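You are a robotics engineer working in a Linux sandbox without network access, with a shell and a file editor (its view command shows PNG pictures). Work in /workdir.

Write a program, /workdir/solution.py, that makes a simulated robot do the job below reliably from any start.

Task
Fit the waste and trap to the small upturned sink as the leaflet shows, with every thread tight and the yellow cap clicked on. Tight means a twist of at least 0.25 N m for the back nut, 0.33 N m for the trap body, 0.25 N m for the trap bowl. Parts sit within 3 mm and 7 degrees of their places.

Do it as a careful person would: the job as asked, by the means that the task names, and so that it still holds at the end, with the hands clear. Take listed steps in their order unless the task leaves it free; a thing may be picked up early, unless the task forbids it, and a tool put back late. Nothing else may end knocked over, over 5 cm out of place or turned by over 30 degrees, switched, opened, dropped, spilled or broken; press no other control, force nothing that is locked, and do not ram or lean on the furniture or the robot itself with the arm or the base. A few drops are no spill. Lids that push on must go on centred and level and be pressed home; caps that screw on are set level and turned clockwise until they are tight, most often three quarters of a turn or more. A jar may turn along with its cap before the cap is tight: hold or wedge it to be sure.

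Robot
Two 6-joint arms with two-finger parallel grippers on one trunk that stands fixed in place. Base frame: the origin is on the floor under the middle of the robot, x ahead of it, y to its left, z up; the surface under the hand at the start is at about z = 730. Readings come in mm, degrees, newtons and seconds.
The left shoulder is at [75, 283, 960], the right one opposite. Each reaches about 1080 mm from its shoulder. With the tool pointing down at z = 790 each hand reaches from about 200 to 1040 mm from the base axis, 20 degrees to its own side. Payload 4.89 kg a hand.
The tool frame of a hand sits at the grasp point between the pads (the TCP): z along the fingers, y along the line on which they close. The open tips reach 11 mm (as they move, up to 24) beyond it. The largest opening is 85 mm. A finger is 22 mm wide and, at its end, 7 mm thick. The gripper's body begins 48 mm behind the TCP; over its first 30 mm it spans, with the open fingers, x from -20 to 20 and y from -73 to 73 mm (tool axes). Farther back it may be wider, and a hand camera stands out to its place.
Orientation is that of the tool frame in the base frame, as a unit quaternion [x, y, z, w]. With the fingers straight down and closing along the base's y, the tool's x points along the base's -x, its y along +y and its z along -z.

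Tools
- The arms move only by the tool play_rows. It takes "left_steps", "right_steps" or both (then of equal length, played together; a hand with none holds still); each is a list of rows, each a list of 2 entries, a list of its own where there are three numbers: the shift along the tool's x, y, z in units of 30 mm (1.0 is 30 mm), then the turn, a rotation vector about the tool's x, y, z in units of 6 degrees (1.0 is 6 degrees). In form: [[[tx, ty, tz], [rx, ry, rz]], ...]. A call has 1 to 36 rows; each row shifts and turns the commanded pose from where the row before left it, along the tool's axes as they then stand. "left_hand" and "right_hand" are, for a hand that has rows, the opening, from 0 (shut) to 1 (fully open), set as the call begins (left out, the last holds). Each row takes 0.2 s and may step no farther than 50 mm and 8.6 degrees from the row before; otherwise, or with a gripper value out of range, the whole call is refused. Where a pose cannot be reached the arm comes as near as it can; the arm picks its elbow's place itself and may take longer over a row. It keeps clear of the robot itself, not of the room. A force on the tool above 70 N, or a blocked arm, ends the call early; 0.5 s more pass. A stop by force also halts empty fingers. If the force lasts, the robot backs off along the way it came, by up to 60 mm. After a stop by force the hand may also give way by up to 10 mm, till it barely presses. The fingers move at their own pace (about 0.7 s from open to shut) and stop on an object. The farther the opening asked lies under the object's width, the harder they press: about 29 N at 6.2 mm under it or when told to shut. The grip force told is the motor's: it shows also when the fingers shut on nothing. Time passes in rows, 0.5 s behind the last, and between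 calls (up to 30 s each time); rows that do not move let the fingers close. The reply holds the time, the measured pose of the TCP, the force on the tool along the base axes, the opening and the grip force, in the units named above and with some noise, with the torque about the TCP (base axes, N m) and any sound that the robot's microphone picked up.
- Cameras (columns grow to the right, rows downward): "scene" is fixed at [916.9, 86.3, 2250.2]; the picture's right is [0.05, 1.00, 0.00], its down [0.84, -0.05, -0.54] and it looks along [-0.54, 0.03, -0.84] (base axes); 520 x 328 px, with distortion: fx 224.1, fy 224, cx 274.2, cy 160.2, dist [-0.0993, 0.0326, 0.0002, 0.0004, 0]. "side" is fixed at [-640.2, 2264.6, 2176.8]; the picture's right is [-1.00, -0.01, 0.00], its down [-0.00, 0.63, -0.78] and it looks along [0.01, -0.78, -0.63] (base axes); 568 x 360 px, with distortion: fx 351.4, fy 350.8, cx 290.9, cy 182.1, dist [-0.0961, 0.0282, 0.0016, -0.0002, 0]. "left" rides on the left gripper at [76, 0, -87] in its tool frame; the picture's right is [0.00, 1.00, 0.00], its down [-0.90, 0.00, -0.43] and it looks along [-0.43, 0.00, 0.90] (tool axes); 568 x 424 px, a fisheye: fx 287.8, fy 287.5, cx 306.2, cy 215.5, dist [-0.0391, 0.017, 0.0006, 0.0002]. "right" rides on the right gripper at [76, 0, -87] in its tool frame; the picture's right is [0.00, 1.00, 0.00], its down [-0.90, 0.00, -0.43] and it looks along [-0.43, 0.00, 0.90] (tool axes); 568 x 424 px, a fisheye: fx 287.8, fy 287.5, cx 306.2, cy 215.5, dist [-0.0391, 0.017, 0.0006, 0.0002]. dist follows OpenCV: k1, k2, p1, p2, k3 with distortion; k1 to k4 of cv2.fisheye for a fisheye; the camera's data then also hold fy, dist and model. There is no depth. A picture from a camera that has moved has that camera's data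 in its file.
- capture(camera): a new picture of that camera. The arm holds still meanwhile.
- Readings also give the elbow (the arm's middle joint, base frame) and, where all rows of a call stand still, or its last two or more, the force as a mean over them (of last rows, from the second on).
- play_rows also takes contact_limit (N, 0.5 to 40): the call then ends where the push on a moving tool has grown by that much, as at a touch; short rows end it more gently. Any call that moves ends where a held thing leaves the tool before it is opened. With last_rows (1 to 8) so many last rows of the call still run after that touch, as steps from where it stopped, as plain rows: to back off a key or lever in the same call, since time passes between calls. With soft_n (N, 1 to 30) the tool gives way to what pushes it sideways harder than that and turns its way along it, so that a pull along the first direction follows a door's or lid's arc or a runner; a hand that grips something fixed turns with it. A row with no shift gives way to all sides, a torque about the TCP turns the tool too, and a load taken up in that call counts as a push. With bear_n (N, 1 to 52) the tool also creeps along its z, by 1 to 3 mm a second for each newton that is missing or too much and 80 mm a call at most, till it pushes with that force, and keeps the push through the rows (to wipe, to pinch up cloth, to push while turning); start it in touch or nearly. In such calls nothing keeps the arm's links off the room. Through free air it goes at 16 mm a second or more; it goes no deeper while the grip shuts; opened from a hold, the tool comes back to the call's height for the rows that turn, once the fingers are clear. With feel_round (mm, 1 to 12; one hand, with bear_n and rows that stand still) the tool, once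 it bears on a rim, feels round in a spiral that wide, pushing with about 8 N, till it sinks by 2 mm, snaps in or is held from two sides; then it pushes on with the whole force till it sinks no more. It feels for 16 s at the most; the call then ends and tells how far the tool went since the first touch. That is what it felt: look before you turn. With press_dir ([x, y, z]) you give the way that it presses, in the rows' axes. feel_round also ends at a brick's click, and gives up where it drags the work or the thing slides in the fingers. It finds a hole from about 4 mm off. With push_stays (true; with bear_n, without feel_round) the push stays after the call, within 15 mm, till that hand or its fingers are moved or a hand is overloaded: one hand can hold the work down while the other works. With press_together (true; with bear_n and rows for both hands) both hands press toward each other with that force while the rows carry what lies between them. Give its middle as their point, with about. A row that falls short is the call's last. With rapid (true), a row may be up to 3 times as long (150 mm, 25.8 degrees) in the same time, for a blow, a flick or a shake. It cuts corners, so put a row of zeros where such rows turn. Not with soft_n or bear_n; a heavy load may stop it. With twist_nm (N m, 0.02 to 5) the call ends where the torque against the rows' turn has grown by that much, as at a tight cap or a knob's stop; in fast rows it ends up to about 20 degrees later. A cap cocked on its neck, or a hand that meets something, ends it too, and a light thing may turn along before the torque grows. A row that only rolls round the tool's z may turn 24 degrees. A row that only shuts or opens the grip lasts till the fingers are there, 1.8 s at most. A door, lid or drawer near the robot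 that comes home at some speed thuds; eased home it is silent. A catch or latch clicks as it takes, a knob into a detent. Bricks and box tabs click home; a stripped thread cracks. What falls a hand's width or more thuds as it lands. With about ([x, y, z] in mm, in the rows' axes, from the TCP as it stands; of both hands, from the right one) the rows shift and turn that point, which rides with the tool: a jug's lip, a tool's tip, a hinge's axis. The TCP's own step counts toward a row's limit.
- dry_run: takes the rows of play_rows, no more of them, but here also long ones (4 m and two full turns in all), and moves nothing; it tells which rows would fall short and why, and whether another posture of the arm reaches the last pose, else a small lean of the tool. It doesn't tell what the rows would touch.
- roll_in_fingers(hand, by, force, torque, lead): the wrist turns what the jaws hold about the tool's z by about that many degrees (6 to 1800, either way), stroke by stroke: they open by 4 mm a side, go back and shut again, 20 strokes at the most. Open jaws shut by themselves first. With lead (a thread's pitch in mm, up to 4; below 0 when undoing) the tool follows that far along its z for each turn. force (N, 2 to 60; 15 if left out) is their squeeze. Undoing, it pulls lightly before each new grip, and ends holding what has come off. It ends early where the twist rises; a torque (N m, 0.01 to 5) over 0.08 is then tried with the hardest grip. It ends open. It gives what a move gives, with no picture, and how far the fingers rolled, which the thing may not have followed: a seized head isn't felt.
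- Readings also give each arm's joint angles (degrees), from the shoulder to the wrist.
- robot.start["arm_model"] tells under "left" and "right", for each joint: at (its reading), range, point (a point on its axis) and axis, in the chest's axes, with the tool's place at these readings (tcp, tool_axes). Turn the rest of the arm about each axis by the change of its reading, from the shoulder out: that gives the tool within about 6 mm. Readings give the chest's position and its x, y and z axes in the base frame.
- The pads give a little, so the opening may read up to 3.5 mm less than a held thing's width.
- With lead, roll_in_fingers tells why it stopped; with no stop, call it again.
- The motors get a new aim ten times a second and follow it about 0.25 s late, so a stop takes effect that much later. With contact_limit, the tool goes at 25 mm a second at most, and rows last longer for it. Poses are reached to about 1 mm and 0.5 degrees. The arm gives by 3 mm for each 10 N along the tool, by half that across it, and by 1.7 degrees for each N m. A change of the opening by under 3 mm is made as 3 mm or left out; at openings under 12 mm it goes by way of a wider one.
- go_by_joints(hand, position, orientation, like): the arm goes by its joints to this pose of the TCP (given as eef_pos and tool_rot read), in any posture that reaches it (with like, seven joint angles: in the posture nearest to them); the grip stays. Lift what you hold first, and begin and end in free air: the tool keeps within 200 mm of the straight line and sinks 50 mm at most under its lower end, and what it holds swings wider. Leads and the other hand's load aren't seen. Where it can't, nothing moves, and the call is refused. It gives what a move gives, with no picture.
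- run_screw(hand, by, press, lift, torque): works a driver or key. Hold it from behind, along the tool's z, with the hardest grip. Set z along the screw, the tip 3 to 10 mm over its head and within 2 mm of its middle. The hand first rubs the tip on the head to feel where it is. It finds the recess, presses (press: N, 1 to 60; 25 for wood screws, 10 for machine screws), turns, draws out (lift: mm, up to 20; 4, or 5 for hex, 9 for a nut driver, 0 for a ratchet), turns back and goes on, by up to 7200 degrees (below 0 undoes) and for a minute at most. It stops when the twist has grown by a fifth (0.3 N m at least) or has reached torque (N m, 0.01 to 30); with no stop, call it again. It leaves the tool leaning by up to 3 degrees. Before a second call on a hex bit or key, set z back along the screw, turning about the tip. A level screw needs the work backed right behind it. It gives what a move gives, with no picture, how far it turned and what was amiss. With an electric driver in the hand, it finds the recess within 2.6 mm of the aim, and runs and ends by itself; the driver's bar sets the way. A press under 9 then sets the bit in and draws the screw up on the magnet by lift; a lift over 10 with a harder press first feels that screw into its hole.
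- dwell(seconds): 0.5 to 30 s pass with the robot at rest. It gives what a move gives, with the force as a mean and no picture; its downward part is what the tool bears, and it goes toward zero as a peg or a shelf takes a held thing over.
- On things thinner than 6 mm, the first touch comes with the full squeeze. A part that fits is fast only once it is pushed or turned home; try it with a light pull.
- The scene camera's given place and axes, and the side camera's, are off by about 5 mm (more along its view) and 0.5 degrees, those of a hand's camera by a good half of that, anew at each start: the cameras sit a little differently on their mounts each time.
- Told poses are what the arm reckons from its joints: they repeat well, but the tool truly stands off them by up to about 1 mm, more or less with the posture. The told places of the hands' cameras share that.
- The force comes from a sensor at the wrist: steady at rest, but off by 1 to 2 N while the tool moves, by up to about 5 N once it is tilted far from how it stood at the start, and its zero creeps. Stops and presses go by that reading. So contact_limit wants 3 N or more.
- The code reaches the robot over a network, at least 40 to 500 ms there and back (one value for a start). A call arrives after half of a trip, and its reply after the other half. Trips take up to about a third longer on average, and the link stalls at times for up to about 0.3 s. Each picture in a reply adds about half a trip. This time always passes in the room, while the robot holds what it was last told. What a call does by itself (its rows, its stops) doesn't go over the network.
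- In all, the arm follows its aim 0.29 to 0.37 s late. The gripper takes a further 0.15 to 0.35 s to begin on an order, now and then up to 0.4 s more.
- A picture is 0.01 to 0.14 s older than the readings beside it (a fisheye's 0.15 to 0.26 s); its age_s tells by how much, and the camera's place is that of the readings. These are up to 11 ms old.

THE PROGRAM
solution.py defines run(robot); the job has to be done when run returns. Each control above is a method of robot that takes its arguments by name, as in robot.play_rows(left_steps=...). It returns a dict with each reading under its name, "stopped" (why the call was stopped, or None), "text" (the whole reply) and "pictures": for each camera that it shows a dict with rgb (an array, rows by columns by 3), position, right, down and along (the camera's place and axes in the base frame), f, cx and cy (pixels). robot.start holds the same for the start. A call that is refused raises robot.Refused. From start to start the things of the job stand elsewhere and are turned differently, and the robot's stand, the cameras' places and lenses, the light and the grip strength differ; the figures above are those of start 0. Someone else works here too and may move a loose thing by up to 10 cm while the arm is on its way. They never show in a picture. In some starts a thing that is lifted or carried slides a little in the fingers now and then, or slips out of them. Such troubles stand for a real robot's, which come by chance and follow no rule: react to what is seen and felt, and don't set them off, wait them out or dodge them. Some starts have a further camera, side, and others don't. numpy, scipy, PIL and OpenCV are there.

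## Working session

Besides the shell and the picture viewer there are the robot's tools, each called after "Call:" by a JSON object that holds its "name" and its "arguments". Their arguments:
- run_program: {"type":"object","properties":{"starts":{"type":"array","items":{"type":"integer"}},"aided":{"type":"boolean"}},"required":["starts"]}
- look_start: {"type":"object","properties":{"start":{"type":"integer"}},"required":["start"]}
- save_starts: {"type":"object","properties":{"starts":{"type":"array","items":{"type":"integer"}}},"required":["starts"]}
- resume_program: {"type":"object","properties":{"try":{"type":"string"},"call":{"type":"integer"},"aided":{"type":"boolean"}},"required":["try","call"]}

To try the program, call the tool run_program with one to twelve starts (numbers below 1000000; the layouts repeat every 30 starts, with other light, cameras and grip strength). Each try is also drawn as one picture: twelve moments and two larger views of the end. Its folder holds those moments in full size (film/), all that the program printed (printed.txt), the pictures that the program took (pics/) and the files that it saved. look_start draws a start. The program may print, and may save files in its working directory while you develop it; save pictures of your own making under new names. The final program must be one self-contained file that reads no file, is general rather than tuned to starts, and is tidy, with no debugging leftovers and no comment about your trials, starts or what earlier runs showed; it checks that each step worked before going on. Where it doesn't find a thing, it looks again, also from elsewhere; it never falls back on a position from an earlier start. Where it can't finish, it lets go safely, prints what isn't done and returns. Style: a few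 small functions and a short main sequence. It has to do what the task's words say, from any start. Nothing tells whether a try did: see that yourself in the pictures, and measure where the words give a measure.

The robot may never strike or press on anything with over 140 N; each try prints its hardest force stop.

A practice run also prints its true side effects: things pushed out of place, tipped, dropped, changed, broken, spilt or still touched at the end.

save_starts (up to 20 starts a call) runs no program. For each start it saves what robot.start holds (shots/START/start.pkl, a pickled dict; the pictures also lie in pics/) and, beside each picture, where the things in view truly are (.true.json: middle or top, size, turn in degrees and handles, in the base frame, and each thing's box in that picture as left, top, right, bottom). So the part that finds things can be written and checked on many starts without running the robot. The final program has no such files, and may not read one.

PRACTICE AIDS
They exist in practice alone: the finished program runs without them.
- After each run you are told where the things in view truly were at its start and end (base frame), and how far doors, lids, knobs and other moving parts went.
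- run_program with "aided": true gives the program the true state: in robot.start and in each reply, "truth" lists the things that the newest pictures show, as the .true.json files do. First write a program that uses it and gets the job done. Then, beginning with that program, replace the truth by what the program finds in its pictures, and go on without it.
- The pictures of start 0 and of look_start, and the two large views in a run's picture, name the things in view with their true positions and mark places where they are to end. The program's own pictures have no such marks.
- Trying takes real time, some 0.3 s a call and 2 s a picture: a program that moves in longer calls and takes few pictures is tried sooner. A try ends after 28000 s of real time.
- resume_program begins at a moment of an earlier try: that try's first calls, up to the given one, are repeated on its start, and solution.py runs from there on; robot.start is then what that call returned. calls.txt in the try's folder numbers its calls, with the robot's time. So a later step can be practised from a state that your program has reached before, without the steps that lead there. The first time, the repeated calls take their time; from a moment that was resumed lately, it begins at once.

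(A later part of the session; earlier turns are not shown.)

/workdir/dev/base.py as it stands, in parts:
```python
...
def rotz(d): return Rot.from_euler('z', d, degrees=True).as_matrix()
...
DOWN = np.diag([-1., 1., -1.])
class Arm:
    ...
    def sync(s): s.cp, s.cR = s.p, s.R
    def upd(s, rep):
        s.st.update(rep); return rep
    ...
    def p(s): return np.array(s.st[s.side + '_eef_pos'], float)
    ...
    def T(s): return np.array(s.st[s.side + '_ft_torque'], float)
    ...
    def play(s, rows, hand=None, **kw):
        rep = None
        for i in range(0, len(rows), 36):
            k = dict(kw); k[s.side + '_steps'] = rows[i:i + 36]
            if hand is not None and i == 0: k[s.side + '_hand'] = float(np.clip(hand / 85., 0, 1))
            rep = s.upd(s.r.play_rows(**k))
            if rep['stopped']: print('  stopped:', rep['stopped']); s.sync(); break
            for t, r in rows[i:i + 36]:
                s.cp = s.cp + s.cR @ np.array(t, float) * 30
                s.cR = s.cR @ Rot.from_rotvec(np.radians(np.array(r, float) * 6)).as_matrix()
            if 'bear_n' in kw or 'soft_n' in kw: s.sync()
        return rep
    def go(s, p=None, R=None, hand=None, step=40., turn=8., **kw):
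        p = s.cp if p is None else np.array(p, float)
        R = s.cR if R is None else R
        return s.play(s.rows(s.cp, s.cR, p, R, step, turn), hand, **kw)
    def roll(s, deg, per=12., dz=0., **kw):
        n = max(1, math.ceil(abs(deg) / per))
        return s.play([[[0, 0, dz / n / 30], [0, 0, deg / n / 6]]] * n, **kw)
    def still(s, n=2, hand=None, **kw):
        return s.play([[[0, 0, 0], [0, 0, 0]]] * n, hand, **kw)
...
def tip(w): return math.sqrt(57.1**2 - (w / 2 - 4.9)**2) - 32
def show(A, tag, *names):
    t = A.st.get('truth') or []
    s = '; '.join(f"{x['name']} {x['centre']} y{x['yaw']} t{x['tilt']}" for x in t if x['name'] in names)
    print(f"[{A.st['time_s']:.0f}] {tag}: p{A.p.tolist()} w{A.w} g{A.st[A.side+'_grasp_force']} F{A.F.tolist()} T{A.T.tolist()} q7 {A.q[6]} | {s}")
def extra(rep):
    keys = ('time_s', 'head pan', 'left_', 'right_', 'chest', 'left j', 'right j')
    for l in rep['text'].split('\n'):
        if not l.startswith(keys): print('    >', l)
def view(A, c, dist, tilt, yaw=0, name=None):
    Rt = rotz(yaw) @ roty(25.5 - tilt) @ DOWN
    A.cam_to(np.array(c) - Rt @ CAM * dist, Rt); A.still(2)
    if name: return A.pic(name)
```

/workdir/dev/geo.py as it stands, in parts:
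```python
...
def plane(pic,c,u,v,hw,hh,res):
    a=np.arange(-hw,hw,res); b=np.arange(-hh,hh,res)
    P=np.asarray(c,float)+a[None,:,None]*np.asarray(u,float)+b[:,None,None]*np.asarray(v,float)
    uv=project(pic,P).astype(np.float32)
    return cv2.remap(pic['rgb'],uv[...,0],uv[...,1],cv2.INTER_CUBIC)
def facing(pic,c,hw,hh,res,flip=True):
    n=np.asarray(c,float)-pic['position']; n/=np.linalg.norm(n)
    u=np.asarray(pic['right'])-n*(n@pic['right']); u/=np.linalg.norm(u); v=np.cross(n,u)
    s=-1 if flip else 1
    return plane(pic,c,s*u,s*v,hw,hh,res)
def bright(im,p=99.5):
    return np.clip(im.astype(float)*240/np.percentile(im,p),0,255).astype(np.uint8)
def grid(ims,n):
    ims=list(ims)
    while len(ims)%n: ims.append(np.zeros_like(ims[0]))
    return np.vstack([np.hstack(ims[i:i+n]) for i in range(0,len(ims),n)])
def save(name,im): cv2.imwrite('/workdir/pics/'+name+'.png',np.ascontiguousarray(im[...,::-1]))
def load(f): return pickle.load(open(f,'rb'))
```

```bash
cd /workdir; python3 - <<'E'
s=open('dev/base.py').read()
s+='''
import builtins
_LOG = open('log.txt', 'w')
def print(*a, **k): builtins.print(*a, file=_LOG, flush=True, **k)
'''
s=s.replace("print('  stopped:', rep['stopped'])","print('  stopped:', rep['stopped'][:90])")
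s=s.replace("if not l.startswith(keys): print","if not l.startswith(keys + ('stopped in',)): print")
s=s.replace("""f"{x['name']} {x['centre']} y{x['yaw']} t{x['tilt']}" ""","""f"{x['name'].split()[-1]} {[int(v) for v in x['centre']]} y{x['yaw']:.0f} t{x['tilt']}" """)
open('dev/base.py','w').write(s)
E
cat > lastlog.sh <<'E'
#!/bin/bash
n=$(ls runs | tail -1 | cut -d_ -f1); for d in runs/${n}_*; do echo "== $d"; cat $d/log.txt | cut -c1-${1:-220}; tail -8 $d/printed.txt; done
E
chmod +x lastlog.sh
cat > dev/e6.py <<'E'
def run(robot):
    st = dict(robot.start)
    L, R = Arm(robot, 'left', st), Arm(robot, 'right', st)
    N = ('back nut', 'small upturned sink')
    L.cp[2] -= 1.4
    def back(deg):
        L.go(L.cp + [0, 0, 1.0]); L.still(1, hand=66); show(L, 'opened'); L.roll(-deg, per=24); L.sync(); show(L, 'back'); L.still(1, hand=45); show(L, 'regrip', *N)
    back(230)
    extra(L.roll(320, per=24, dz=2.5 * 320 / 360 + 1)); show(L, 'r', *N)
    back(320)
    extra(L.roll(320, per=24, dz=2.5 * 320 / 360 + 1)); show(L, 'r', *N)
    back(320)
    extra(L.roll(150, per=24, dz=2)); show(L, 'r', *N)
    L.go(L.cp - [0, 0, 5]); show(L, 'press', *N)
    for i in range(16):
        extra(L.roll(8, per=4)); show(L, 'r', *N)
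        if L.T[2] > 0.8: break
    for i in range(3):
        extra(L.upd(robot.dwell(seconds=0.5))); show(L, '  d')
    for i in range(8):
        extra(L.roll(-3, per=3)); show(L, 'undo', *N)
E
cat dev/base.py dev/e6.py > solution.py
```

```text
(no output)
```

Call:
{"name": "resume_program", "arguments": {"try": "runs/007_start11", "call": 50, "aided": true}}

```text
start 11: the program ran to its end; ended at 146 s after 43 calls; force stops 0; side effects: waste washer1 is still touched; waste backnut is still touched; picture: runs/011_start11/film.png
truly, at the start (base frame, mm): rubber washer middle [320.0, 70.0, 751.0], turned -90.0 degrees; overflow collar middle [431.0, 70.0, 751.0], turned 0.0 degrees; rubber washer middle [320.0, 155.0, 751.0], turned -90.0 degrees; tail seal middle [567.0, 50.0, 745.0], turned 115.0 degrees; dip tube middle [552.0, -394.0, 775.0], turned 59.0 degrees; trap seal middle [520.0, -300.0, 751.0], turned -90.0 degrees; back nut middle [447.0, 163.0, 747.0], turned 38.0 degrees; trap body middle [320.0, -340.0, 773.0], turned -90.0 degrees; trap bowl middle [428.0, -466.0, 754.0], turned 8.0 degrees; blanking cap middle [393.0, -368.0, 749.0], turned -65.0 degrees; small upturned sink middle [420.0, -115.0, 811.0], turned -90.0 degrees; wooden parts board middle [420.0, -115.0, 742.0], turned -90.0 degrees; waste leaflet middle [714.0, -139.0, 863.0], turned -87.0 degrees
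truly, at the end (base frame, mm): rubber washer middle [421.0, -115.0, 820.0], turned -99.0 degrees; overflow collar middle [419.0, -130.0, 834.0], turned -99.0 degrees; rubber washer middle [420.0, -115.0, 847.0], turned -99.0 degrees; tail seal middle [567.0, 50.0, 745.0], turned 115.0 degrees; dip tube middle [552.0, -394.0, 775.0], turned 59.0 degrees; trap seal middle [520.0, -300.0, 751.0], turned -90.0 degrees; back nut middle [421.0, -115.0, 857.0], turned 125.0 degrees; trap body middle [320.0, -340.0, 773.0], turned -90.0 degrees; trap bowl middle [428.0, -466.0, 754.0], turned 8.0 degrees; blanking cap middle [393.0, -368.0, 749.0], turned -65.0 degrees; small upturned sink middle [421.0, -115.0, 811.0], turned -99.0 degrees; wooden parts board middle [420.0, -115.0, 742.0], turned -90.0 degrees; waste leaflet middle [714.0, -139.0, 863.0], turned -87.0 degrees
```

```bash
cd /workdir; ./lastlog.sh
```

```text
== runs/011_start11
[89] opened: p[420.3, -115.3, 878.6] w66.8 g0.1 F[0.3, -0.5, 1.1] T[0.06, 0.06, 0.01] q7 -76.0 | 
[92] back: p[421.0, -114.8, 878.0] w66.8 g0.0 F[0.1, -0.5, -0.7] T[0.09, 0.03, -0.01] q7 154.0 | 
[93] regrip: p[420.7, -115.0, 878.2] w55.9 g35.1 F[0.2, -1.2, 0.1] T[0.12, 0.12, 0.0] q7 153.8 | nut [421, -115, 862] y-81 t0; sink [421, -115, 811] y-90 t0
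[97] r: p[420.7, -114.8, 876.1] w55.9 g34.6 F[0.8, -0.1, 3.5] T[0.02, 0.09, 0.05] q7 -166.2 | nut [421, -115, 860] y-41 t0; sink [421, -115, 811] y-90 t0
[99] opened: p[420.6, -114.8, 876.0] w66.0 g0.0 F[1.0, -0.4, 0.8] T[0.04, 0.15, 0.01] q7 -166.0 | 
[103] back: p[420.6, -114.7, 876.3] w66.0 g0.1 F[0.6, -0.2, 0.4] T[0.02, 0.09, 0.01] q7 154.1 | 
[104] regrip: p[420.5, -114.7, 876.6] w55.6 g33.9 F[0.1, -0.5, 0.8] T[0.05, 0.13, 0.01] q7 154.0 | nut [421, -115, 860] y-41 t0; sink [421, -115, 811] y-90 t0
[107] r: p[420.5, -114.8, 874.5] w55.6 g34.2 F[0.4, -0.4, 3.3] T[0.1, 0.04, 0.04] q7 -166.2 | nut [421, -115, 858] y-1 t0; sink [421, -115, 811] y-90 t0
[110] opened: p[420.5, -114.8, 874.4] w66.8 g0.2 F[0.2, -0.4, 0.4] T[0.06, 0.03, 0.0] q7 -166.1 | 
[113] back: p[420.6, -115.0, 874.5] w66.8 g0.1 F[0.9, -0.4, 0.4] T[0.04, 0.14, 0.02] q7 154.1 | 
[114] regrip: p[420.5, -115.0, 874.8] w55.1 g32.8 F[0.5, -0.2, 1.0] T[0.05, 0.09, 0.01] q7 154.1 | nut [421, -115, 858] y-1 t0; sink [421, -115, 811] y-90 t0
[117] r: p[420.4, -114.8, 873.8] w55.1 g33.4 F[-0.4, 0.7, 5.6] T[0.06, 0.07, 0.04] q7 3.8 | nut [421, -115, 857] y-151 t0; sink [421, -115, 811] y-90 t0
[118] press: p[420.4, -114.8, 873.8] w55.1 g33.6 F[-2.3, 3.1, 15.0] T[0.04, 0.08, 0.02] q7 3.8 | nut [421, -115, 857] y-151 t0; sink [421, -115, 811] y-90 t0
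[119] r: p[420.3, -114.8, 873.6] w55.1 g32.6 F[-1.2, 2.8, 13.6] T[-0.1, 0.23, 0.04] q7 -4.2 | nut [421, -115, 857] y-160 t0; sink [421, -115, 811] y-90 t0
[120] r: p[420.4, -114.8, 873.6] w55.1 g32.9 F[-1.6, 1.6, 14.9] T[0.23, 0.12, 0.03] q7 -12.4 | nut [421, -115, 857] y-168 t0; sink [421, -115, 811] y-90 t0
[121] r: p[420.4, -114.8, 873.5] w55.1 g33.3 F[-0.9, 2.5, 14.4] T[0.13, 0.23, 0.04] q7 -20.2 | nut [421, -115, 857] y-175 t0; sink [421, -115, 811] y-90 t0
[122] r: p[420.5, -114.9, 873.4] w55.1 g33.0 F[-1.7, 1.7, 15.6] T[0.22, 0.18, 0.02] q7 -28.1 | nut [421, -115, 857] y177 t0; sink [421, -115, 811] y-90 t0
[123] r: p[420.5, -114.9, 873.4] w55.1 g33.2 F[-1.1, 2.7, 15.0] T[0.15, 0.23, 0.05] q7 -36.2 | nut [421, -115, 857] y169 t0; sink [421, -115, 811] y-90 t0
[124] r: p[420.5, -114.9, 873.3] w55.1 g33.3 F[-1.0, 1.7, 13.8] T[0.19, 0.27, 0.13] q7 -44.0 | nut [421, -115, 857] y161 t0; sink [421, -115, 811] y-90 t0
[125] r: p[420.6, -114.9, 873.3] w55.1 g33.4 F[-1.3, 1.4, 12.8] T[0.08, 0.07, 0.41] q7 -51.7 | nut [421, -115, 857] y153 t0; sink [421, -115, 811] y-90 t0
[126] r: p[420.6, -114.8, 872.9] w55.1 g33.5 F[-2.1, 1.0, 14.3] T[0.2, 0.11, 0.8] q7 -59.0 | nut [421, -115, 857] y147 t0; sink [421, -115, 811] y-90 t0
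[128] r: p[420.5, -115.0, 871.0] w55.9 g34.9 F[-0.5, 0.3, 10.6] T[0.07, 0.23, 0.53] q7 -67.4 | nut [421, -115, 857] y146 t0; sink [421, -115, 811] y-90 t0
[129] r: p[420.8, -114.5, 869.8] w55.6 g34.3 F[-0.3, -0.7, 7.1] T[0.11, 0.05, 0.26] q7 -75.8 | nut [421, -115, 857] y145 t0; sink [421, -115, 811] y-90 t0
[130] r: p[420.7, -114.9, 869.5] w55.1 g32.4 F[0.3, -0.8, 5.2] T[0.12, 0.11, 0.4] q7 -83.7 | nut [421, -115, 857] y141 t0; sink [421, -115, 811] y-90 t0
[131] r: p[420.6, -114.9, 869.5] w55.1 g32.4 F[-0.7, 0.4, 6.1] T[0.1, 0.06, 0.43] q7 -91.4 | nut [421, -115, 857] y133 t0; sink [421, -115, 811] y-90 t0
[132] r: p[420.7, -114.9, 869.4] w55.1 g33.3 F[-0.4, 0.1, 4.9] T[-0.01, 0.0, 0.55] q7 -99.3 | nut [421, -115, 857] y126 t0; sink [421, -115, 811] y-90 t0
[133] r: p[420.8, -114.9, 869.4] w54.9 g32.6 F[-0.4, -0.6, 6.3] T[0.16, 0.03, 0.62] q7 -107.1 | nut [421, -115, 857] y118 t0; sink [421, -115, 811] y-92 t0
[134] r: p[421.1, -115.0, 869.4] w54.9 g32.8 F[-0.5, -0.2, 5.6] T[0.1, 0.12, 0.61] q7 -115.2 | nut [421, -115, 857] y111 t0; sink [421, -115, 811] y-95 t0
[136] r: p[420.7, -114.8, 869.3] w54.9 g32.8 F[0.5, -0.3, 6.2] T[0.12, 0.1, 0.49] q7 -123.3 | nut [421, -115, 857] y103 t0; sink [421, -115, 811] y-99 t0
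[137]   d: p[420.7, -114.8, 869.4] w54.9 g32.3 F[0.5, -0.7, 5.6] T[0.15, 0.08, 0.19] q7 -123.8 | 
[138]   d: p[420.7, -114.8, 869.4] w54.9 g32.5 F[-0.1, 1.6, 8.0] T[-0.08, 0.3, 0.22] q7 -124.0 | 
[139]   d: p[420.7, -114.8, 869.4] w54.9 g32.7 F[0.9, 0.9, 6.9] T[0.14, 0.18, 0.17] q7 -124.1 | 
[140] undo: p[420.7, -114.8, 869.4] w54.9 g32.9 F[0.6, 0.9, 7.5] T[0.13, 0.07, -0.56] q7 -122.5 | nut [421, -115, 857] y104 t0; sink [421, -115, 811] y-99 t0
[141] undo: p[420.7, -114.8, 869.4] w54.9 g32.9 F[1.1, -0.6, 6.0] T[0.2, 0.09, -0.58] q7 -119.4 | nut [421, -115, 857] y107 t0; sink [421, -115, 811] y-99 t0
[142] undo: p[420.7, -114.9, 869.4] w54.9 g32.5 F[0.3, 0.6, 7.5] T[0.02, 0.21, -0.48] q7 -116.2 | nut [421, -115, 857] y110 t0; sink [421, -115, 811] y-99 t0
[142] undo: p[420.7, -114.9, 869.4] w54.9 g32.2 F[-0.2, 1.2, 7.5] T[0.0, 0.06, -0.52] q7 -113.4 | nut [421, -115, 857] y113 t0; sink [421, -115, 811] y-99 t0
[143] undo: p[420.7, -114.9, 869.5] w54.9 g33.0 F[0.0, 1.5, 7.5] T[-0.03, 0.07, -0.43] q7 -110.4 | nut [421, -115, 857] y116 t0; sink [421, -115, 811] y-99 t0
[144] undo: p[420.7, -114.9, 869.5] w54.9 g32.7 F[0.2, 0.4, 7.8] T[0.17, 0.14, -0.45] q7 -107.1 | nut [421, -115, 857] y119 t0; sink [421, -115, 811] y-99 t0
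[145] undo: p[420.7, -114.9, 869.5] w54.9 g33.2 F[0.9, 0.1, 6.4] T[0.11, 0.14, -0.46] q7 -104.3 | nut [421, -115, 857] y122 t0; sink [421, -115, 811] y-99 t0
[146] undo: p[420.7, -114.9, 869.5] w54.9 g33.1 F[0.1, 0.8, 7.6] T[0.12, 0.16, -0.38] q7 -101.3 | nut [421, -115, 857] y125 t0; sink [421, -115, 811] y-99 t0
```

```bash
cd /workdir; tail -2 runs/011_start11/calls.txt; python3 - <<'E'
import sys,glob; sys.path.insert(0,'dev')
from geo import *
pic=load('runs/005_start9/trap body_0_0.pkl')['pic']
a=np.radians(-38)
u=np.array([np.cos(a),np.sin(a),0]); v=np.array([-np.sin(a),np.cos(a),0])
im=bright(plane(pic,[399,-264,767],u,-v,75,45,0.1))
for x in range(0,1500,100):
    cv2.line(im,(x+50,0),(x+50,899),(255,0,0),1); cv2.putText(im,str((x+50-750)//10),(x+52,20),0,0.6,(0,0,255),1)
for y in range(50,900,100):
    cv2.line(im,(0,y),(1499,y),(255,0,0),1); cv2.putText(im,str((450-y)//10),(2,y-2),0,0.6,(0,0,255),1)
save('a',im)
E
```

```text
92 145.3 s play_rows
93 146.2 s play_rows
```

View /workdir/pics/a.png

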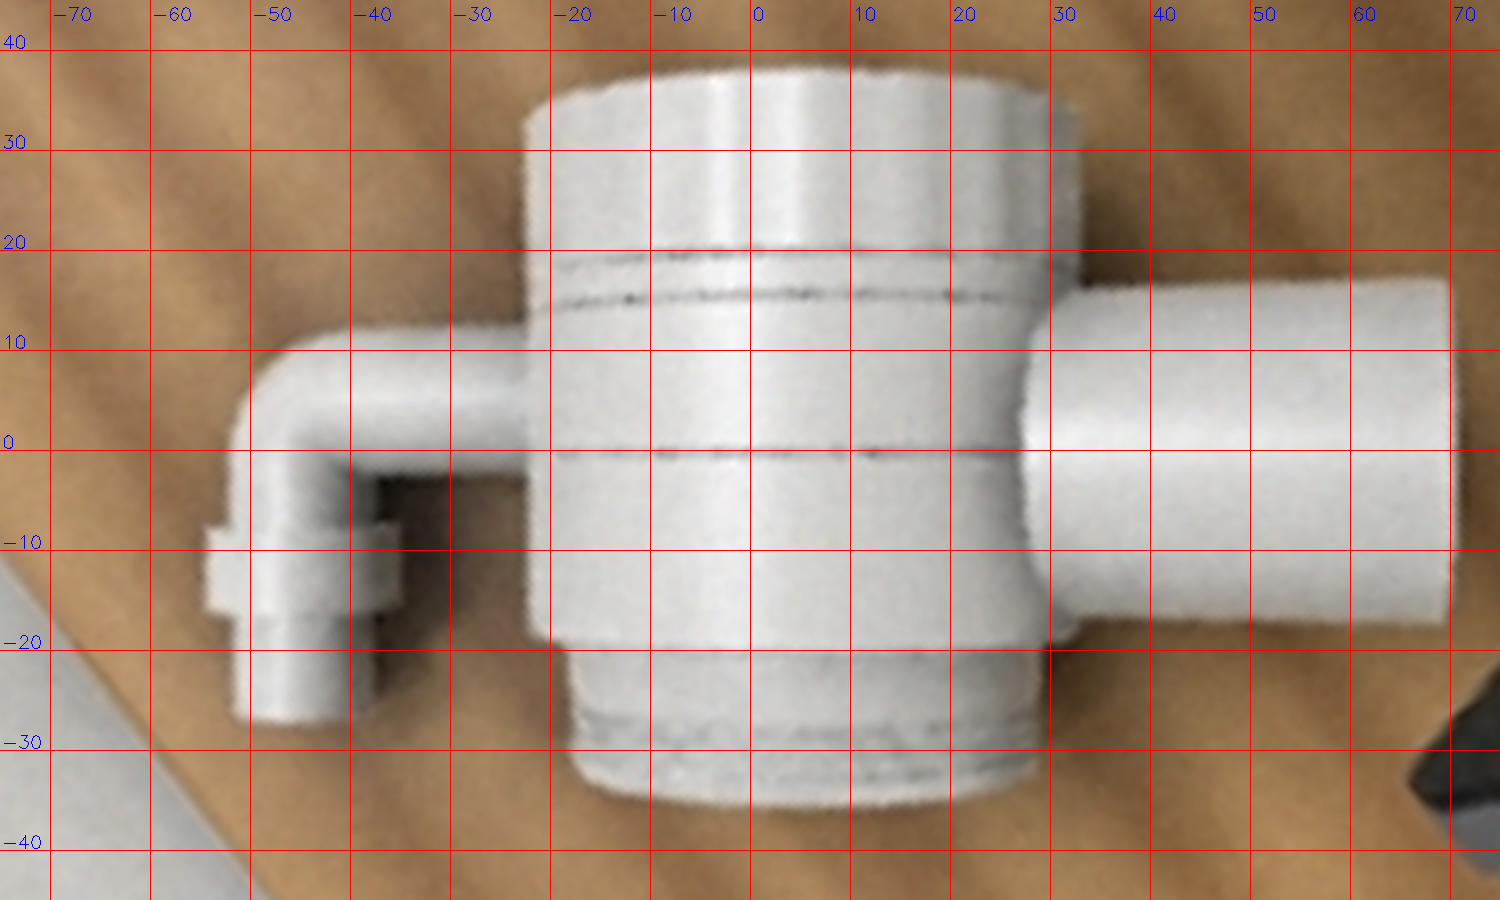

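```bash
cd /workdir; python3 - <<'E'
s=open('dev/base.py').read()
s+='''
def precise(A, p, R=None, n=2):
    A.go(p, R)
    for i in range(n):
        e = A.p - A.cp
        A.cp = A.cp + 0.7 * e
        A.cR = Rot.from_rotvec(0.7 * Rot.from_matrix(A.R @ A.cR.T).as_rotvec()).as_matrix() @ A.cR
        if np.linalg.norm(e) < 0.35: break
        A.go(p, R)
'''
open('dev/base.py','w').write(s)
E
cat > dev/e8.py <<'E'
def run(robot):
    st = dict(robot.start)
    L, R = Arm(robot, 'left', st), Arm(robot, 'right', st)
    S = np.array([421, -115, 0.])
    L.go(L.cp + [0, 0, 2]); L.still(1, hand=70); L.go(L.cp + [0, 0, 70]); L.sync()
    L.go(S + [60, 150, 950], rotz(-100) @ DOWN); L.go(S + [100, 160, 900], DOWN); L.pic('a')
    c = np.array([567, 50, 0.])
    precise(L, c + [0, 0, 800], DOWN); L.still(1, hand=52)
    L.go(c + [0, 0, 745 + tip(37)], step=15); L.still(1, hand=35.5); show(L, 'seal', 'tail seal')
    L.go(c + [0, 0, 930]); precise(L, S + [0, 0, 918], DOWN); L.pic('seal'); show(L, 'over', 'tail seal')
    L.go(S + [0, 0, 900], step=4, contact_limit=4); show(L, 'down', 'tail seal')
    L.still(1, hand=52); L.go(S + [0, 0, 950]); show(L, 'away', 'tail seal'); L.pic('seal2')
    L.go(S + [0, 330, 1000]); view(L, S + [0, 0, 900], 300, 75, -70, 'obs0')
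    N = ('trap body', 'tail seal', 'small upturned sink')
    c = np.array([320, -341, 0.])
    R.go(R.cp + [0, -50, 80]); R.go(c + [0, 0, 950], rotz(45) @ DOWN); R.pic('b')
    Rt = rotz(90) @ DOWN
    precise(R, c + [0, 0, 850], Rt); R.still(1, hand=72); R.go(c + [0, 0, 740 + 28 + tip(54)], step=20)
    R.still(1, hand=40); show(R, 'body', *N)
    R.go(c + [0, 0, 960]); precise(R, S + [0, 0, 945], Rt); R.pic('body'); L.pic('obs1'); show(R, 'over', *N)
    R.go(S + [0, 0, 905], step=4, contact_limit=6); show(R, 'down', *N); L.pic('obs2')
    for i in range(12):
        R.roll(20, per=10, bear_n=8, twist_nm=0.4); show(R, 'r', *N)
        if st['stopped']: break
E
cat dev/base.py dev/e8.py > solution.py
```

```text
(no output)
```

Call:
{"name": "resume_program", "arguments": {"try": "runs/011_start11", "call": 93, "aided": true}}

```text
start 11: the program ran to its end; ended at 212 s after 54 calls; force stops 0; side effects: waste trap is still touched; picture: runs/012_start11/film.png
truly, at the start (base frame, mm): rubber washer middle [320.0, 70.0, 751.0], turned -90.0 degrees; overflow collar middle [431.0, 70.0, 751.0], turned 0.0 degrees; rubber washer middle [320.0, 155.0, 751.0], turned -90.0 degrees; tail seal middle [567.0, 50.0, 745.0], turned 115.0 degrees; dip tube middle [552.0, -394.0, 775.0], turned 59.0 degrees; trap seal middle [520.0, -300.0, 751.0], turned -90.0 degrees; back nut middle [447.0, 163.0, 747.0], turned 38.0 degrees; trap body middle [320.0, -340.0, 773.0], turned -90.0 degrees; trap bowl middle [428.0, -466.0, 754.0], turned 8.0 degrees; blanking cap middle [393.0, -368.0, 749.0], turned -65.0 degrees; small upturned sink middle [420.0, -115.0, 811.0], turned -90.0 degrees; wooden parts board middle [420.0, -115.0, 742.0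], turned -90.0 degrees; waste leaflet middle [714.0, -139.0, 863.0], turned -87.0 degrees
truly, at the end (base frame, mm): rubber washer middle [422.0, -115.0, 820.0], turned -99.0 degrees; overflow collar middle [420.0, -130.0, 834.0], turned -98.0 degrees; rubber washer middle [421.0, -115.0, 847.0], turned -99.0 degrees; tail seal middle [566.0, 51.0, 745.0], turned 118.0 degrees; dip tube middle [552.0, -394.0, 775.0], turned 59.0 degrees; trap seal middle [520.0, -300.0, 751.0], turned -90.0 degrees; back nut middle [422.0, -115.0, 857.0], turned 126.0 degrees; trap body middle [419.0, -117.0, 908.0], turned 30.0 degrees; trap bowl middle [428.0, -466.0, 754.0], turned 8.0 degrees; blanking cap middle [393.0, -368.0, 749.0], turned -65.0 degrees; small upturned sink middle [422.0, -115.0, 811.0], turned -99.0 degrees; wooden parts board middle [420.0, -115.0, 742.0], turned -90.0 degrees; waste leaflet middle [714.0, -139.0, 863.0], turned -87.0 degrees
```

```bash
cd /workdir; ./lastlog.sh
```

```text
== runs/012_start11
[162] seal: p[567.3, 50.5, 768.4] w36.9 g1.0 F[0.3, -0.9, 1.2] T[0.13, 0.03, 0.01] q7 23.8 | seal [567, 50, 745] y117 t0
[168] over: p[421.2, -114.6, 918.0] w35.9 g0.1 F[0.5, -1.0, 0.3] T[0.16, 0.07, 0.0] q7 43.6 | seal [566, 51, 745] y118 t0
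  stopped: stopped in row 5 (left hand): the force on the tool changed by as much as was asked; the c
[170] down: p[420.8, -114.8, 904.1] w36.4 g0.3 F[0.3, -0.8, 1.6] T[0.07, 0.03, 0.0] q7 43.6 | seal [566, 51, 745] y118 t0
[172] away: p[421.4, -114.7, 950.2] w52.0 g0.0 F[0.3, -0.9, 0.2] T[0.13, 0.05, 0.0] q7 43.6 | seal [566, 51, 745] y118 t0
[191] body: p[320.0, -341.8, 789.0] w54.9 g34.2 F[0.0, -0.1, 0.3] T[0.01, -0.06, 0.0] q7 -102.8 | seal [566, 51, 745] y118 t0; body [321, -340, 773] y-90 t0; sink [421, -115, 811] y-99 t0
[196] over: p[421.4, -115.1, 944.8] w54.9 g35.3 F[-0.6, 0.0, -1.2] T[-0.01, -0.09, -0.01] q7 -66.6 | seal [566, 51, 745] y118 t0; body [422, -112, 929] y-90 t1; sink [421, -115, 811] y-99 t0
  stopped: stopped in row 7 (right hand): the force on the tool changed by as much as was asked; the 
[199] down: p[421.3, -114.6, 925.3] w54.9 g34.7 F[-0.1, 0.8, 0.2] T[-0.05, -0.1, -0.01] q7 -66.5 | seal [566, 51, 745] y118 t0; body [422, -112, 910] y-90 t0; sink [422, -115, 811] y-99 t0
[200] r: p[421.7, -114.6, 925.2] w54.9 g34.7 F[0.4, 2.3, 7.4] T[-0.07, 0.07, 0.06] q7 -46.5 | seal [566, 51, 745] y118 t0; body [423, -112, 910] y-110 t0; sink [422, -115, 811] y-99 t0
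[201] r: p[422.0, -115.2, 925.2] w54.9 g34.5 F[2.2, -2.1, 7.6] T[0.01, 0.06, 0.06] q7 -26.4 | seal [566, 51, 745] y118 t0; body [424, -113, 909] y-130 t0; sink [422, -115, 811] y-99 t0
[202] r: p[422.2, -115.5, 925.0] w54.9 g35.1 F[1.7, -2.0, 7.3] T[-0.08, -0.18, 0.04] q7 -6.4 | seal [566, 51, 745] y118 t0; body [425, -114, 909] y-150 t0; sink [422, -115, 811] y-99 t0
[204] r: p[422.6, -115.8, 925.1] w54.9 g35.2 F[0.7, -2.0, 7.3] T[-0.12, -0.27, 0.05] q7 13.5 | seal [566, 51, 745] y118 t0; body [425, -115, 909] y-170 t0; sink [422, -115, 811] y-99 t0
[205] r: p[422.6, -116.2, 925.0] w54.9 g34.7 F[3.4, -3.0, 7.4] T[-0.09, -0.24, 0.04] q7 33.3 | seal [566, 51, 745] y118 t0; body [425, -116, 909] y170 t0; sink [422, -115, 811] y-99 t0
[206] r: p[422.4, -116.3, 924.8] w54.9 g35.0 F[2.8, -4.8, 7.4] T[-0.35, -0.13, 0.04] q7 53.4 | seal [566, 51, 745] y118 t0; body [425, -117, 909] y150 t0; sink [422, -115, 811] y-99 t0
[207] r: p[422.2, -116.7, 924.7] w54.9 g35.1 F[0.1, -4.4, 7.7] T[-0.28, -0.04, 0.05] q7 73.4 | seal [566, 51, 745] y118 t0; body [424, -118, 909] y130 t0; sink [422, -115, 811] y-99 t0
[208] r: p[421.9, -116.5, 924.5] w54.9 g35.0 F[-2.3, -7.6, 9.9] T[-0.05, -0.06, 0.07] q7 93.4 | seal [566, 51, 745] y118 t0; body [423, -118, 909] y110 t0; sink [422, -115, 811] y-99 t0
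[209] r: p[421.4, -116.5, 924.3] w54.9 g34.8 F[0.6, -4.0, 7.5] T[-0.22, 0.19, 0.06] q7 113.4 | seal [566, 51, 745] y118 t0; body [422, -118, 909] y90 t0; sink [422, -115, 811] y-99 t0
[210] r: p[421.1, -116.3, 924.1] w54.9 g34.8 F[-2.8, -3.2, 6.0] T[0.02, 0.0, 0.05] q7 133.4 | seal [566, 51, 745] y118 t0; body [421, -118, 908] y70 t0; sink [422, -115, 811] y-99 t0
[211] r: p[420.7, -116.3, 923.9] w54.9 g34.8 F[-2.0, -3.5, 5.8] T[0.02, 0.02, 0.05] q7 153.6 | seal [566, 51, 745] y118 t0; body [420, -117, 908] y50 t0; sink [422, -115, 811] y-99 t0
[212] r: p[420.4, -116.0, 923.8] w54.9 g35.4 F[-2.1, -2.8, 5.6] T[-0.18, 0.04, 0.03] q7 173.7 | seal [566, 51, 745] y118 t0; body [419, -117, 908] y30 t0; sink [422, -115, 811] y-99 t0
```

```bash
cd /workdir; cat > dev/e8.py <<'E'
def run(robot):
    st = dict(robot.start)
    L, R = Arm(robot, 'left', st), Arm(robot, 'right', st)
    S = np.array([421.3, -115, 0.])
    L.go(L.cp + [0, 0, 2]); L.still(1, hand=70); L.go(L.cp + [0, 0, 70]); L.sync()
    L.go(S + [60, 150, 950], rotz(-100) @ DOWN); L.go(S + [100, 160, 900], DOWN); L.pic('a')
    c = np.array([567, 50, 0.])
    precise(L, c + [0, 0, 800], DOWN); L.still(1, hand=52)
    L.go(c + [0, 0, 744 + tip(37)], step=15); L.pic('s0')
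    for w in (36, 33, 30, 20):
        L.still(1, hand=w); show(L, 'seal', 'tail seal'); L.pic(f's{w}')
    L.still(1, hand=33); show(L, 'seal', 'tail seal')
    L.go(c + [0, 0, 930]); precise(L, S + [0, 0, 918], DOWN); L.pic('seal'); show(L, 'over', 'tail seal')
    L.go(S + [0, 0, 900], step=4, contact_limit=4); show(L, 'down', 'tail seal')
    L.still(1, hand=52); L.go(S + [0, 0, 950]); show(L, 'away', 'tail seal'); L.pic('seal2')
    L.go(S + [0, 330, 1000]); view(L, S + [0, 0, 900], 300, 75, -70, 'obs0')
    N = ('trap body', 'tail seal', 'small upturned sink')
    c = np.array([320.3, -342.7, 0.])
    R.go(R.cp + [0, -50, 80]); R.go(c + [0, 0, 950], rotz(45) @ DOWN); R.pic('b')
    Rt = rotz(90) @ DOWN
    precise(R, c + [0, 0, 850], Rt); R.still(1, hand=72); R.go(c + [0, 0, 740 + 28 + tip(54)], step=20)
    R.still(1, hand=40); show(R, 'body', *N)
    R.go(c + [0, 0, 960]); precise(R, S + [0, 0, 945], Rt); R.pic('body'); L.pic('obs1'); show(R, 'over', *N)
    R.go(S + [0, 0, 905], step=4, contact_limit=6); show(R, 'down', *N); L.pic('obs2')
    for k in range(6):
        for i in range(3):
            R.roll(60, per=12, dz=0.45 + (2 if i == 0 else 0), twist_nm=0.3); show(R, 'r', *N)
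            if st['stopped']: return
        z = R.p[2]
        R.go(R.cp + [0, 0, 2]); R.still(1, hand=70); R.go(R.cp + [0, 0, 44]); R.roll(-180, per=24); precise(R, S + [0, 0, z + 20]); R.go(S + [0, 0, z]); R.still(1, hand=40)
E
cat dev/base.py dev/e8.py > solution.py
```

```text
(no output)
```

Call:
{"name": "resume_program", "arguments": {"try": "runs/011_start11", "call": 93, "aided": true}}

```text
start 11: the program ran to its end; ended at 290 s after 112 calls; force stops 0; side effects: waste trap is still touched; picture: runs/013_start11/film.png
truly, at the start (base frame, mm): rubber washer middle [320.0, 70.0, 751.0], turned -90.0 degrees; overflow collar middle [431.0, 70.0, 751.0], turned 0.0 degrees; rubber washer middle [320.0, 155.0, 751.0], turned -90.0 degrees; tail seal middle [567.0, 50.0, 745.0], turned 115.0 degrees; dip tube middle [552.0, -394.0, 775.0], turned 59.0 degrees; trap seal middle [520.0, -300.0, 751.0], turned -90.0 degrees; back nut middle [447.0, 163.0, 747.0], turned 38.0 degrees; trap body middle [320.0, -340.0, 773.0], turned -90.0 degrees; trap bowl middle [428.0, -466.0, 754.0], turned 8.0 degrees; blanking cap middle [393.0, -368.0, 749.0], turned -65.0 degrees; small upturned sink middle [420.0, -115.0, 811.0], turned -90.0 degrees; wooden parts board middle [420.0, -115.0, 742.0], turned -90.0 degrees; waste leaflet middle [714.0, -139.0, 863.0], turned -87.0 degrees
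truly, at the end (base frame, mm): rubber washer middle [422.0, -115.0, 820.0], turned -99.0 degrees; overflow collar middle [420.0, -130.0, 834.0], turned -98.0 degrees; rubber washer middle [421.0, -115.0, 847.0], turned -98.0 degrees; tail seal middle [567.0, 56.0, 745.0], turned 120.0 degrees; dip tube middle [552.0, -394.0, 775.0], turned 59.0 degrees; trap seal middle [520.0, -300.0, 751.0], turned -90.0 degrees; back nut middle [422.0, -115.0, 857.0], turned 126.0 degrees; trap body middle [422.0, -111.0, 903.0], turned -87.0 degrees; trap bowl middle [428.0, -466.0, 754.0], turned 8.0 degrees; blanking cap middle [393.0, -368.0, 749.0], turned -65.0 degrees; small upturned sink middle [422.0, -115.0, 811.0], turned -99.0 degrees; wooden parts board middle [420.0, -115.0, 742.0], turned -90.0 degrees; waste leaflet middle [714.0, -139.0, 863.0], turned -87.0 degrees
```

```bash
cd /workdir; ./lastlog.sh;  python3 - <<'E'
import sys,glob; sys.path.insert(0,'dev')
from geo import *
d=sorted(glob.glob('runs/*/'))[-1]
def f(n,hw=45):
    D=load(d+n+'.pkl'); return bright(facing(D['pic'],D['p']+D['R']@[0,0,15],hw,hw,hw/170))
def g(n):
    D=load(d+n+'.pkl'); return bright(facing(D['pic'],[421,-115,900],90,90,90/170))
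save('a',grid([f(n) for n in ['s0','s36','s33','s30','s20','seal','seal2']]+[f('body',80),g('obs0'),g('obs1'),g('obs2')],4))
E
```

```text
== runs/013_start11
[163] seal: p[566.5, 50.6, 768.0] w36.9 g0.7 F[0.6, 0.2, 0.8] T[0.02, 0.06, 0.02] q7 23.9 | seal [567, 50, 746] y117 t0
[164] seal: p[566.4, 50.6, 768.0] w32.8 g1.0 F[0.5, -0.6, 0.3] T[0.08, 0.06, 0.01] q7 23.9 | seal [567, 50, 745] y118 t0
[166] seal: p[566.4, 50.6, 768.1] w29.9 g1.3 F[0.5, -0.8, 0.1] T[0.11, 0.05, 0.01] q7 23.9 | seal [567, 50, 746] y119 t0
[167] seal: p[566.5, 50.6, 768.8] w22.1 g5.7 F[0.7, 0.3, 1.6] T[0.0, 0.12, 0.01] q7 23.9 | seal [567, 51, 745] y120 t0
[169] seal: p[566.5, 50.6, 767.5] w32.8 g0.4 F[0.6, -0.1, 0.8] T[0.02, 0.1, 0.01] q7 23.9 | seal [567, 50, 745] y120 t0
[174] over: p[420.8, -115.4, 918.9] w32.8 g0.1 F[0.5, -0.2, -0.3] T[0.02, 0.08, 0.0] q7 43.7 | seal [567, 56, 745] y120 t0
  stopped: stopped in row 5 (left hand): the force on the tool changed by as much as was asked; the c
[176] down: p[421.6, -115.7, 905.0] w32.8 g0.1 F[0.2, -0.7, 0.9] T[0.09, 0.04, 0.03] q7 43.7 | seal [567, 56, 745] y120 t0
[179] away: p[421.2, -114.2, 949.5] w52.0 g0.1 F[0.7, -0.5, 0.3] T[0.07, 0.1, 0.01] q7 43.6 | seal [567, 56, 745] y120 t0
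[197] body: p[319.8, -342.0, 788.8] w54.9 g34.3 F[0.3, -0.5, 0.9] T[0.08, 0.01, -0.01] q7 -103.6 | seal [567, 56, 745] y120 t0; body [321, -340, 773] y-90 t0; sink [421, -115, 811] y-99 t0
[204] over: p[421.1, -114.5, 944.7] w54.9 g34.8 F[-0.1, 0.4, -0.9] T[-0.07, -0.02, -0.01] q7 -66.1 | seal [567, 56, 745] y120 t0; body [421, -112, 929] y-90 t0; sink [421, -115, 811] y-99 t0
  stopped: stopped in row 7 (right hand): the force on the tool changed by as much as was asked; the 
[207] down: p[420.8, -115.1, 925.3] w54.9 g35.2 F[0.5, 0.2, 0.0] T[0.04, -0.02, -0.01] q7 -66.2 | seal [567, 56, 745] y120 t0; body [421, -112, 910] y-90 t0; sink [421, -116, 811] y-99 t0
[209] r: p[421.6, -115.5, 924.9] w54.9 g35.0 F[-0.6, -1.1, 5.4] T[0.03, 0.0, 0.06] q7 -6.3 | seal [567, 56, 745] y120 t0; body [424, -114, 909] y-150 t0; sink [421, -116, 811] y-99 t0
[210] r: p[421.6, -116.6, 924.5] w54.9 g34.8 F[0.9, -4.7, 5.5] T[-0.22, 0.1, 0.06] q7 53.6 | seal [567, 56, 745] y120 t0; body [424, -117, 909] y150 t0; sink [421, -116, 811] y-99 t0
[212] r: p[420.8, -116.5, 924.2] w54.9 g35.1 F[-2.0, -3.6, 6.1] T[-0.22, 0.11, 0.07] q7 113.7 | seal [567, 56, 745] y120 t0; body [421, -118, 909] y90 t0; sink [421, -115, 811] y-99 t0
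[225] r: p[421.2, -115.3, 923.7] w54.9 g34.8 F[-1.6, -4.8, 5.5] T[0.15, 0.02, 0.06] q7 -6.4 | seal [567, 56, 745] y120 t0; body [418, -117, 908] y30 t0; sink [421, -115, 811] y-99 t0
[226] r: p[421.0, -115.6, 923.4] w54.9 g34.9 F[1.0, -4.3, 5.1] T[-0.01, 0.0, 0.06] q7 54.0 | seal [567, 56, 745] y120 t0; body [418, -113, 908] y-31 t0; sink [421, -115, 811] y-99 t0
[228] r: p[420.7, -115.7, 923.0] w54.9 g35.0 F[-1.8, -3.6, 5.9] T[0.03, 0.05, 0.06] q7 113.7 | seal [567, 56, 745] y120 t0; body [421, -111, 907] y-90 t0; sink [421, -115, 811] y-99 t0
[241] r: p[420.7, -115.4, 922.7] w54.9 g34.8 F[-4.8, 0.2, 7.8] T[-0.01, 0.03, 0.05] q7 -6.3 | seal [567, 56, 745] y120 t0; body [424, -113, 907] y-151 t0; sink [421, -115, 811] y-99 t0
[242] r: p[421.1, -115.0, 922.3] w54.9 g34.8 F[-4.6, 0.6, 8.1] T[-0.01, 0.04, 0.05] q7 53.8 | seal [567, 56, 745] y120 t0; body [424, -117, 907] y149 t0; sink [421, -115, 811] y-99 t0
[244] r: p[421.5, -114.8, 921.9] w54.9 g34.0 F[-1.6, -1.0, 7.2] T[0.03, 0.03, 0.07] q7 113.7 | seal [567, 56, 745] y120 t0; body [421, -118, 906] y89 t0; sink [421, -115, 811] y-99 t0
[257] r: p[421.6, -115.2, 921.6] w54.9 g34.8 F[1.9, -1.5, 5.3] T[-0.01, -0.02, 0.05] q7 -6.2 | seal [567, 56, 745] y120 t0; body [418, -116, 906] y29 t0; sink [421, -115, 811] y-99 t0
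[258] r: p[421.6, -115.7, 921.2] w54.9 g35.2 F[0.9, -5.9, 5.5] T[0.16, 0.0, 0.07] q7 53.9 | seal [567, 56, 745] y120 t0; body [418, -113, 905] y-31 t0; sink [421, -115, 811] y-99 t0
[260] r: p[421.0, -115.6, 920.7] w54.9 g34.9 F[-2.7, -3.6, 5.8] T[0.0, -0.07, 0.05] q7 114.0 | seal [567, 56, 745] y120 t0; body [421, -111, 905] y-91 t0; sink [421, -115, 811] y-99 t0
[273] r: p[421.2, -115.7, 920.3] w54.9 g35.1 F[-1.3, -0.4, 4.6] T[0.01, 0.01, 0.04] q7 -6.5 | seal [567, 56, 745] y120 t0; body [425, -113, 905] y-151 t0; sink [422, -115, 811] y-99 t0
[274] r: p[421.1, -115.3, 919.9] w54.9 g34.8 F[-4.8, 0.7, 6.1] T[-0.09, -0.03, 0.06] q7 53.6 | seal [567, 56, 745] y120 t0; body [425, -116, 904] y149 t0; sink [422, -115, 811] y-99 t0
[276] r: p[421.7, -114.7, 919.7] w54.9 g35.3 F[-0.8, 2.7, 4.6] T[-0.02, 0.0, 0.05] q7 113.7 | seal [567, 56, 745] y120 t0; body [422, -118, 904] y89 t0; sink [422, -115, 811] y-99 t0
[287] r: p[421.4, -115.3, 919.5] w55.1 g34.4 F[-1.5, -0.6, 5.5] T[-0.02, -0.04, 0.08] q7 -6.6 | seal [567, 56, 745] y120 t0; body [419, -116, 904] y29 t0; sink [422, -115, 811] y-99 t0
[288] r: p[421.5, -115.3, 919.0] w55.1 g34.6 F[-2.0, -1.2, 5.3] T[0.05, -0.05, 0.05] q7 53.6 | seal [567, 56, 745] y120 t0; body [419, -113, 903] y-31 t0; sink [422, -115, 811] y-99 t0
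  stopped: stopped in row 5 (right hand): the torque grew by the amount asked; the commanded pose is 
[290] r: p[421.6, -115.1, 918.7] w55.1 g34.7 F[-1.6, 0.0, 1.6] T[-0.02, -0.06, -0.43] q7 110.0 | seal [567, 56, 745] y120 t0; body [422, -111, 903] y-87 t0; sink [422, -115, 811] y-99 t0
```

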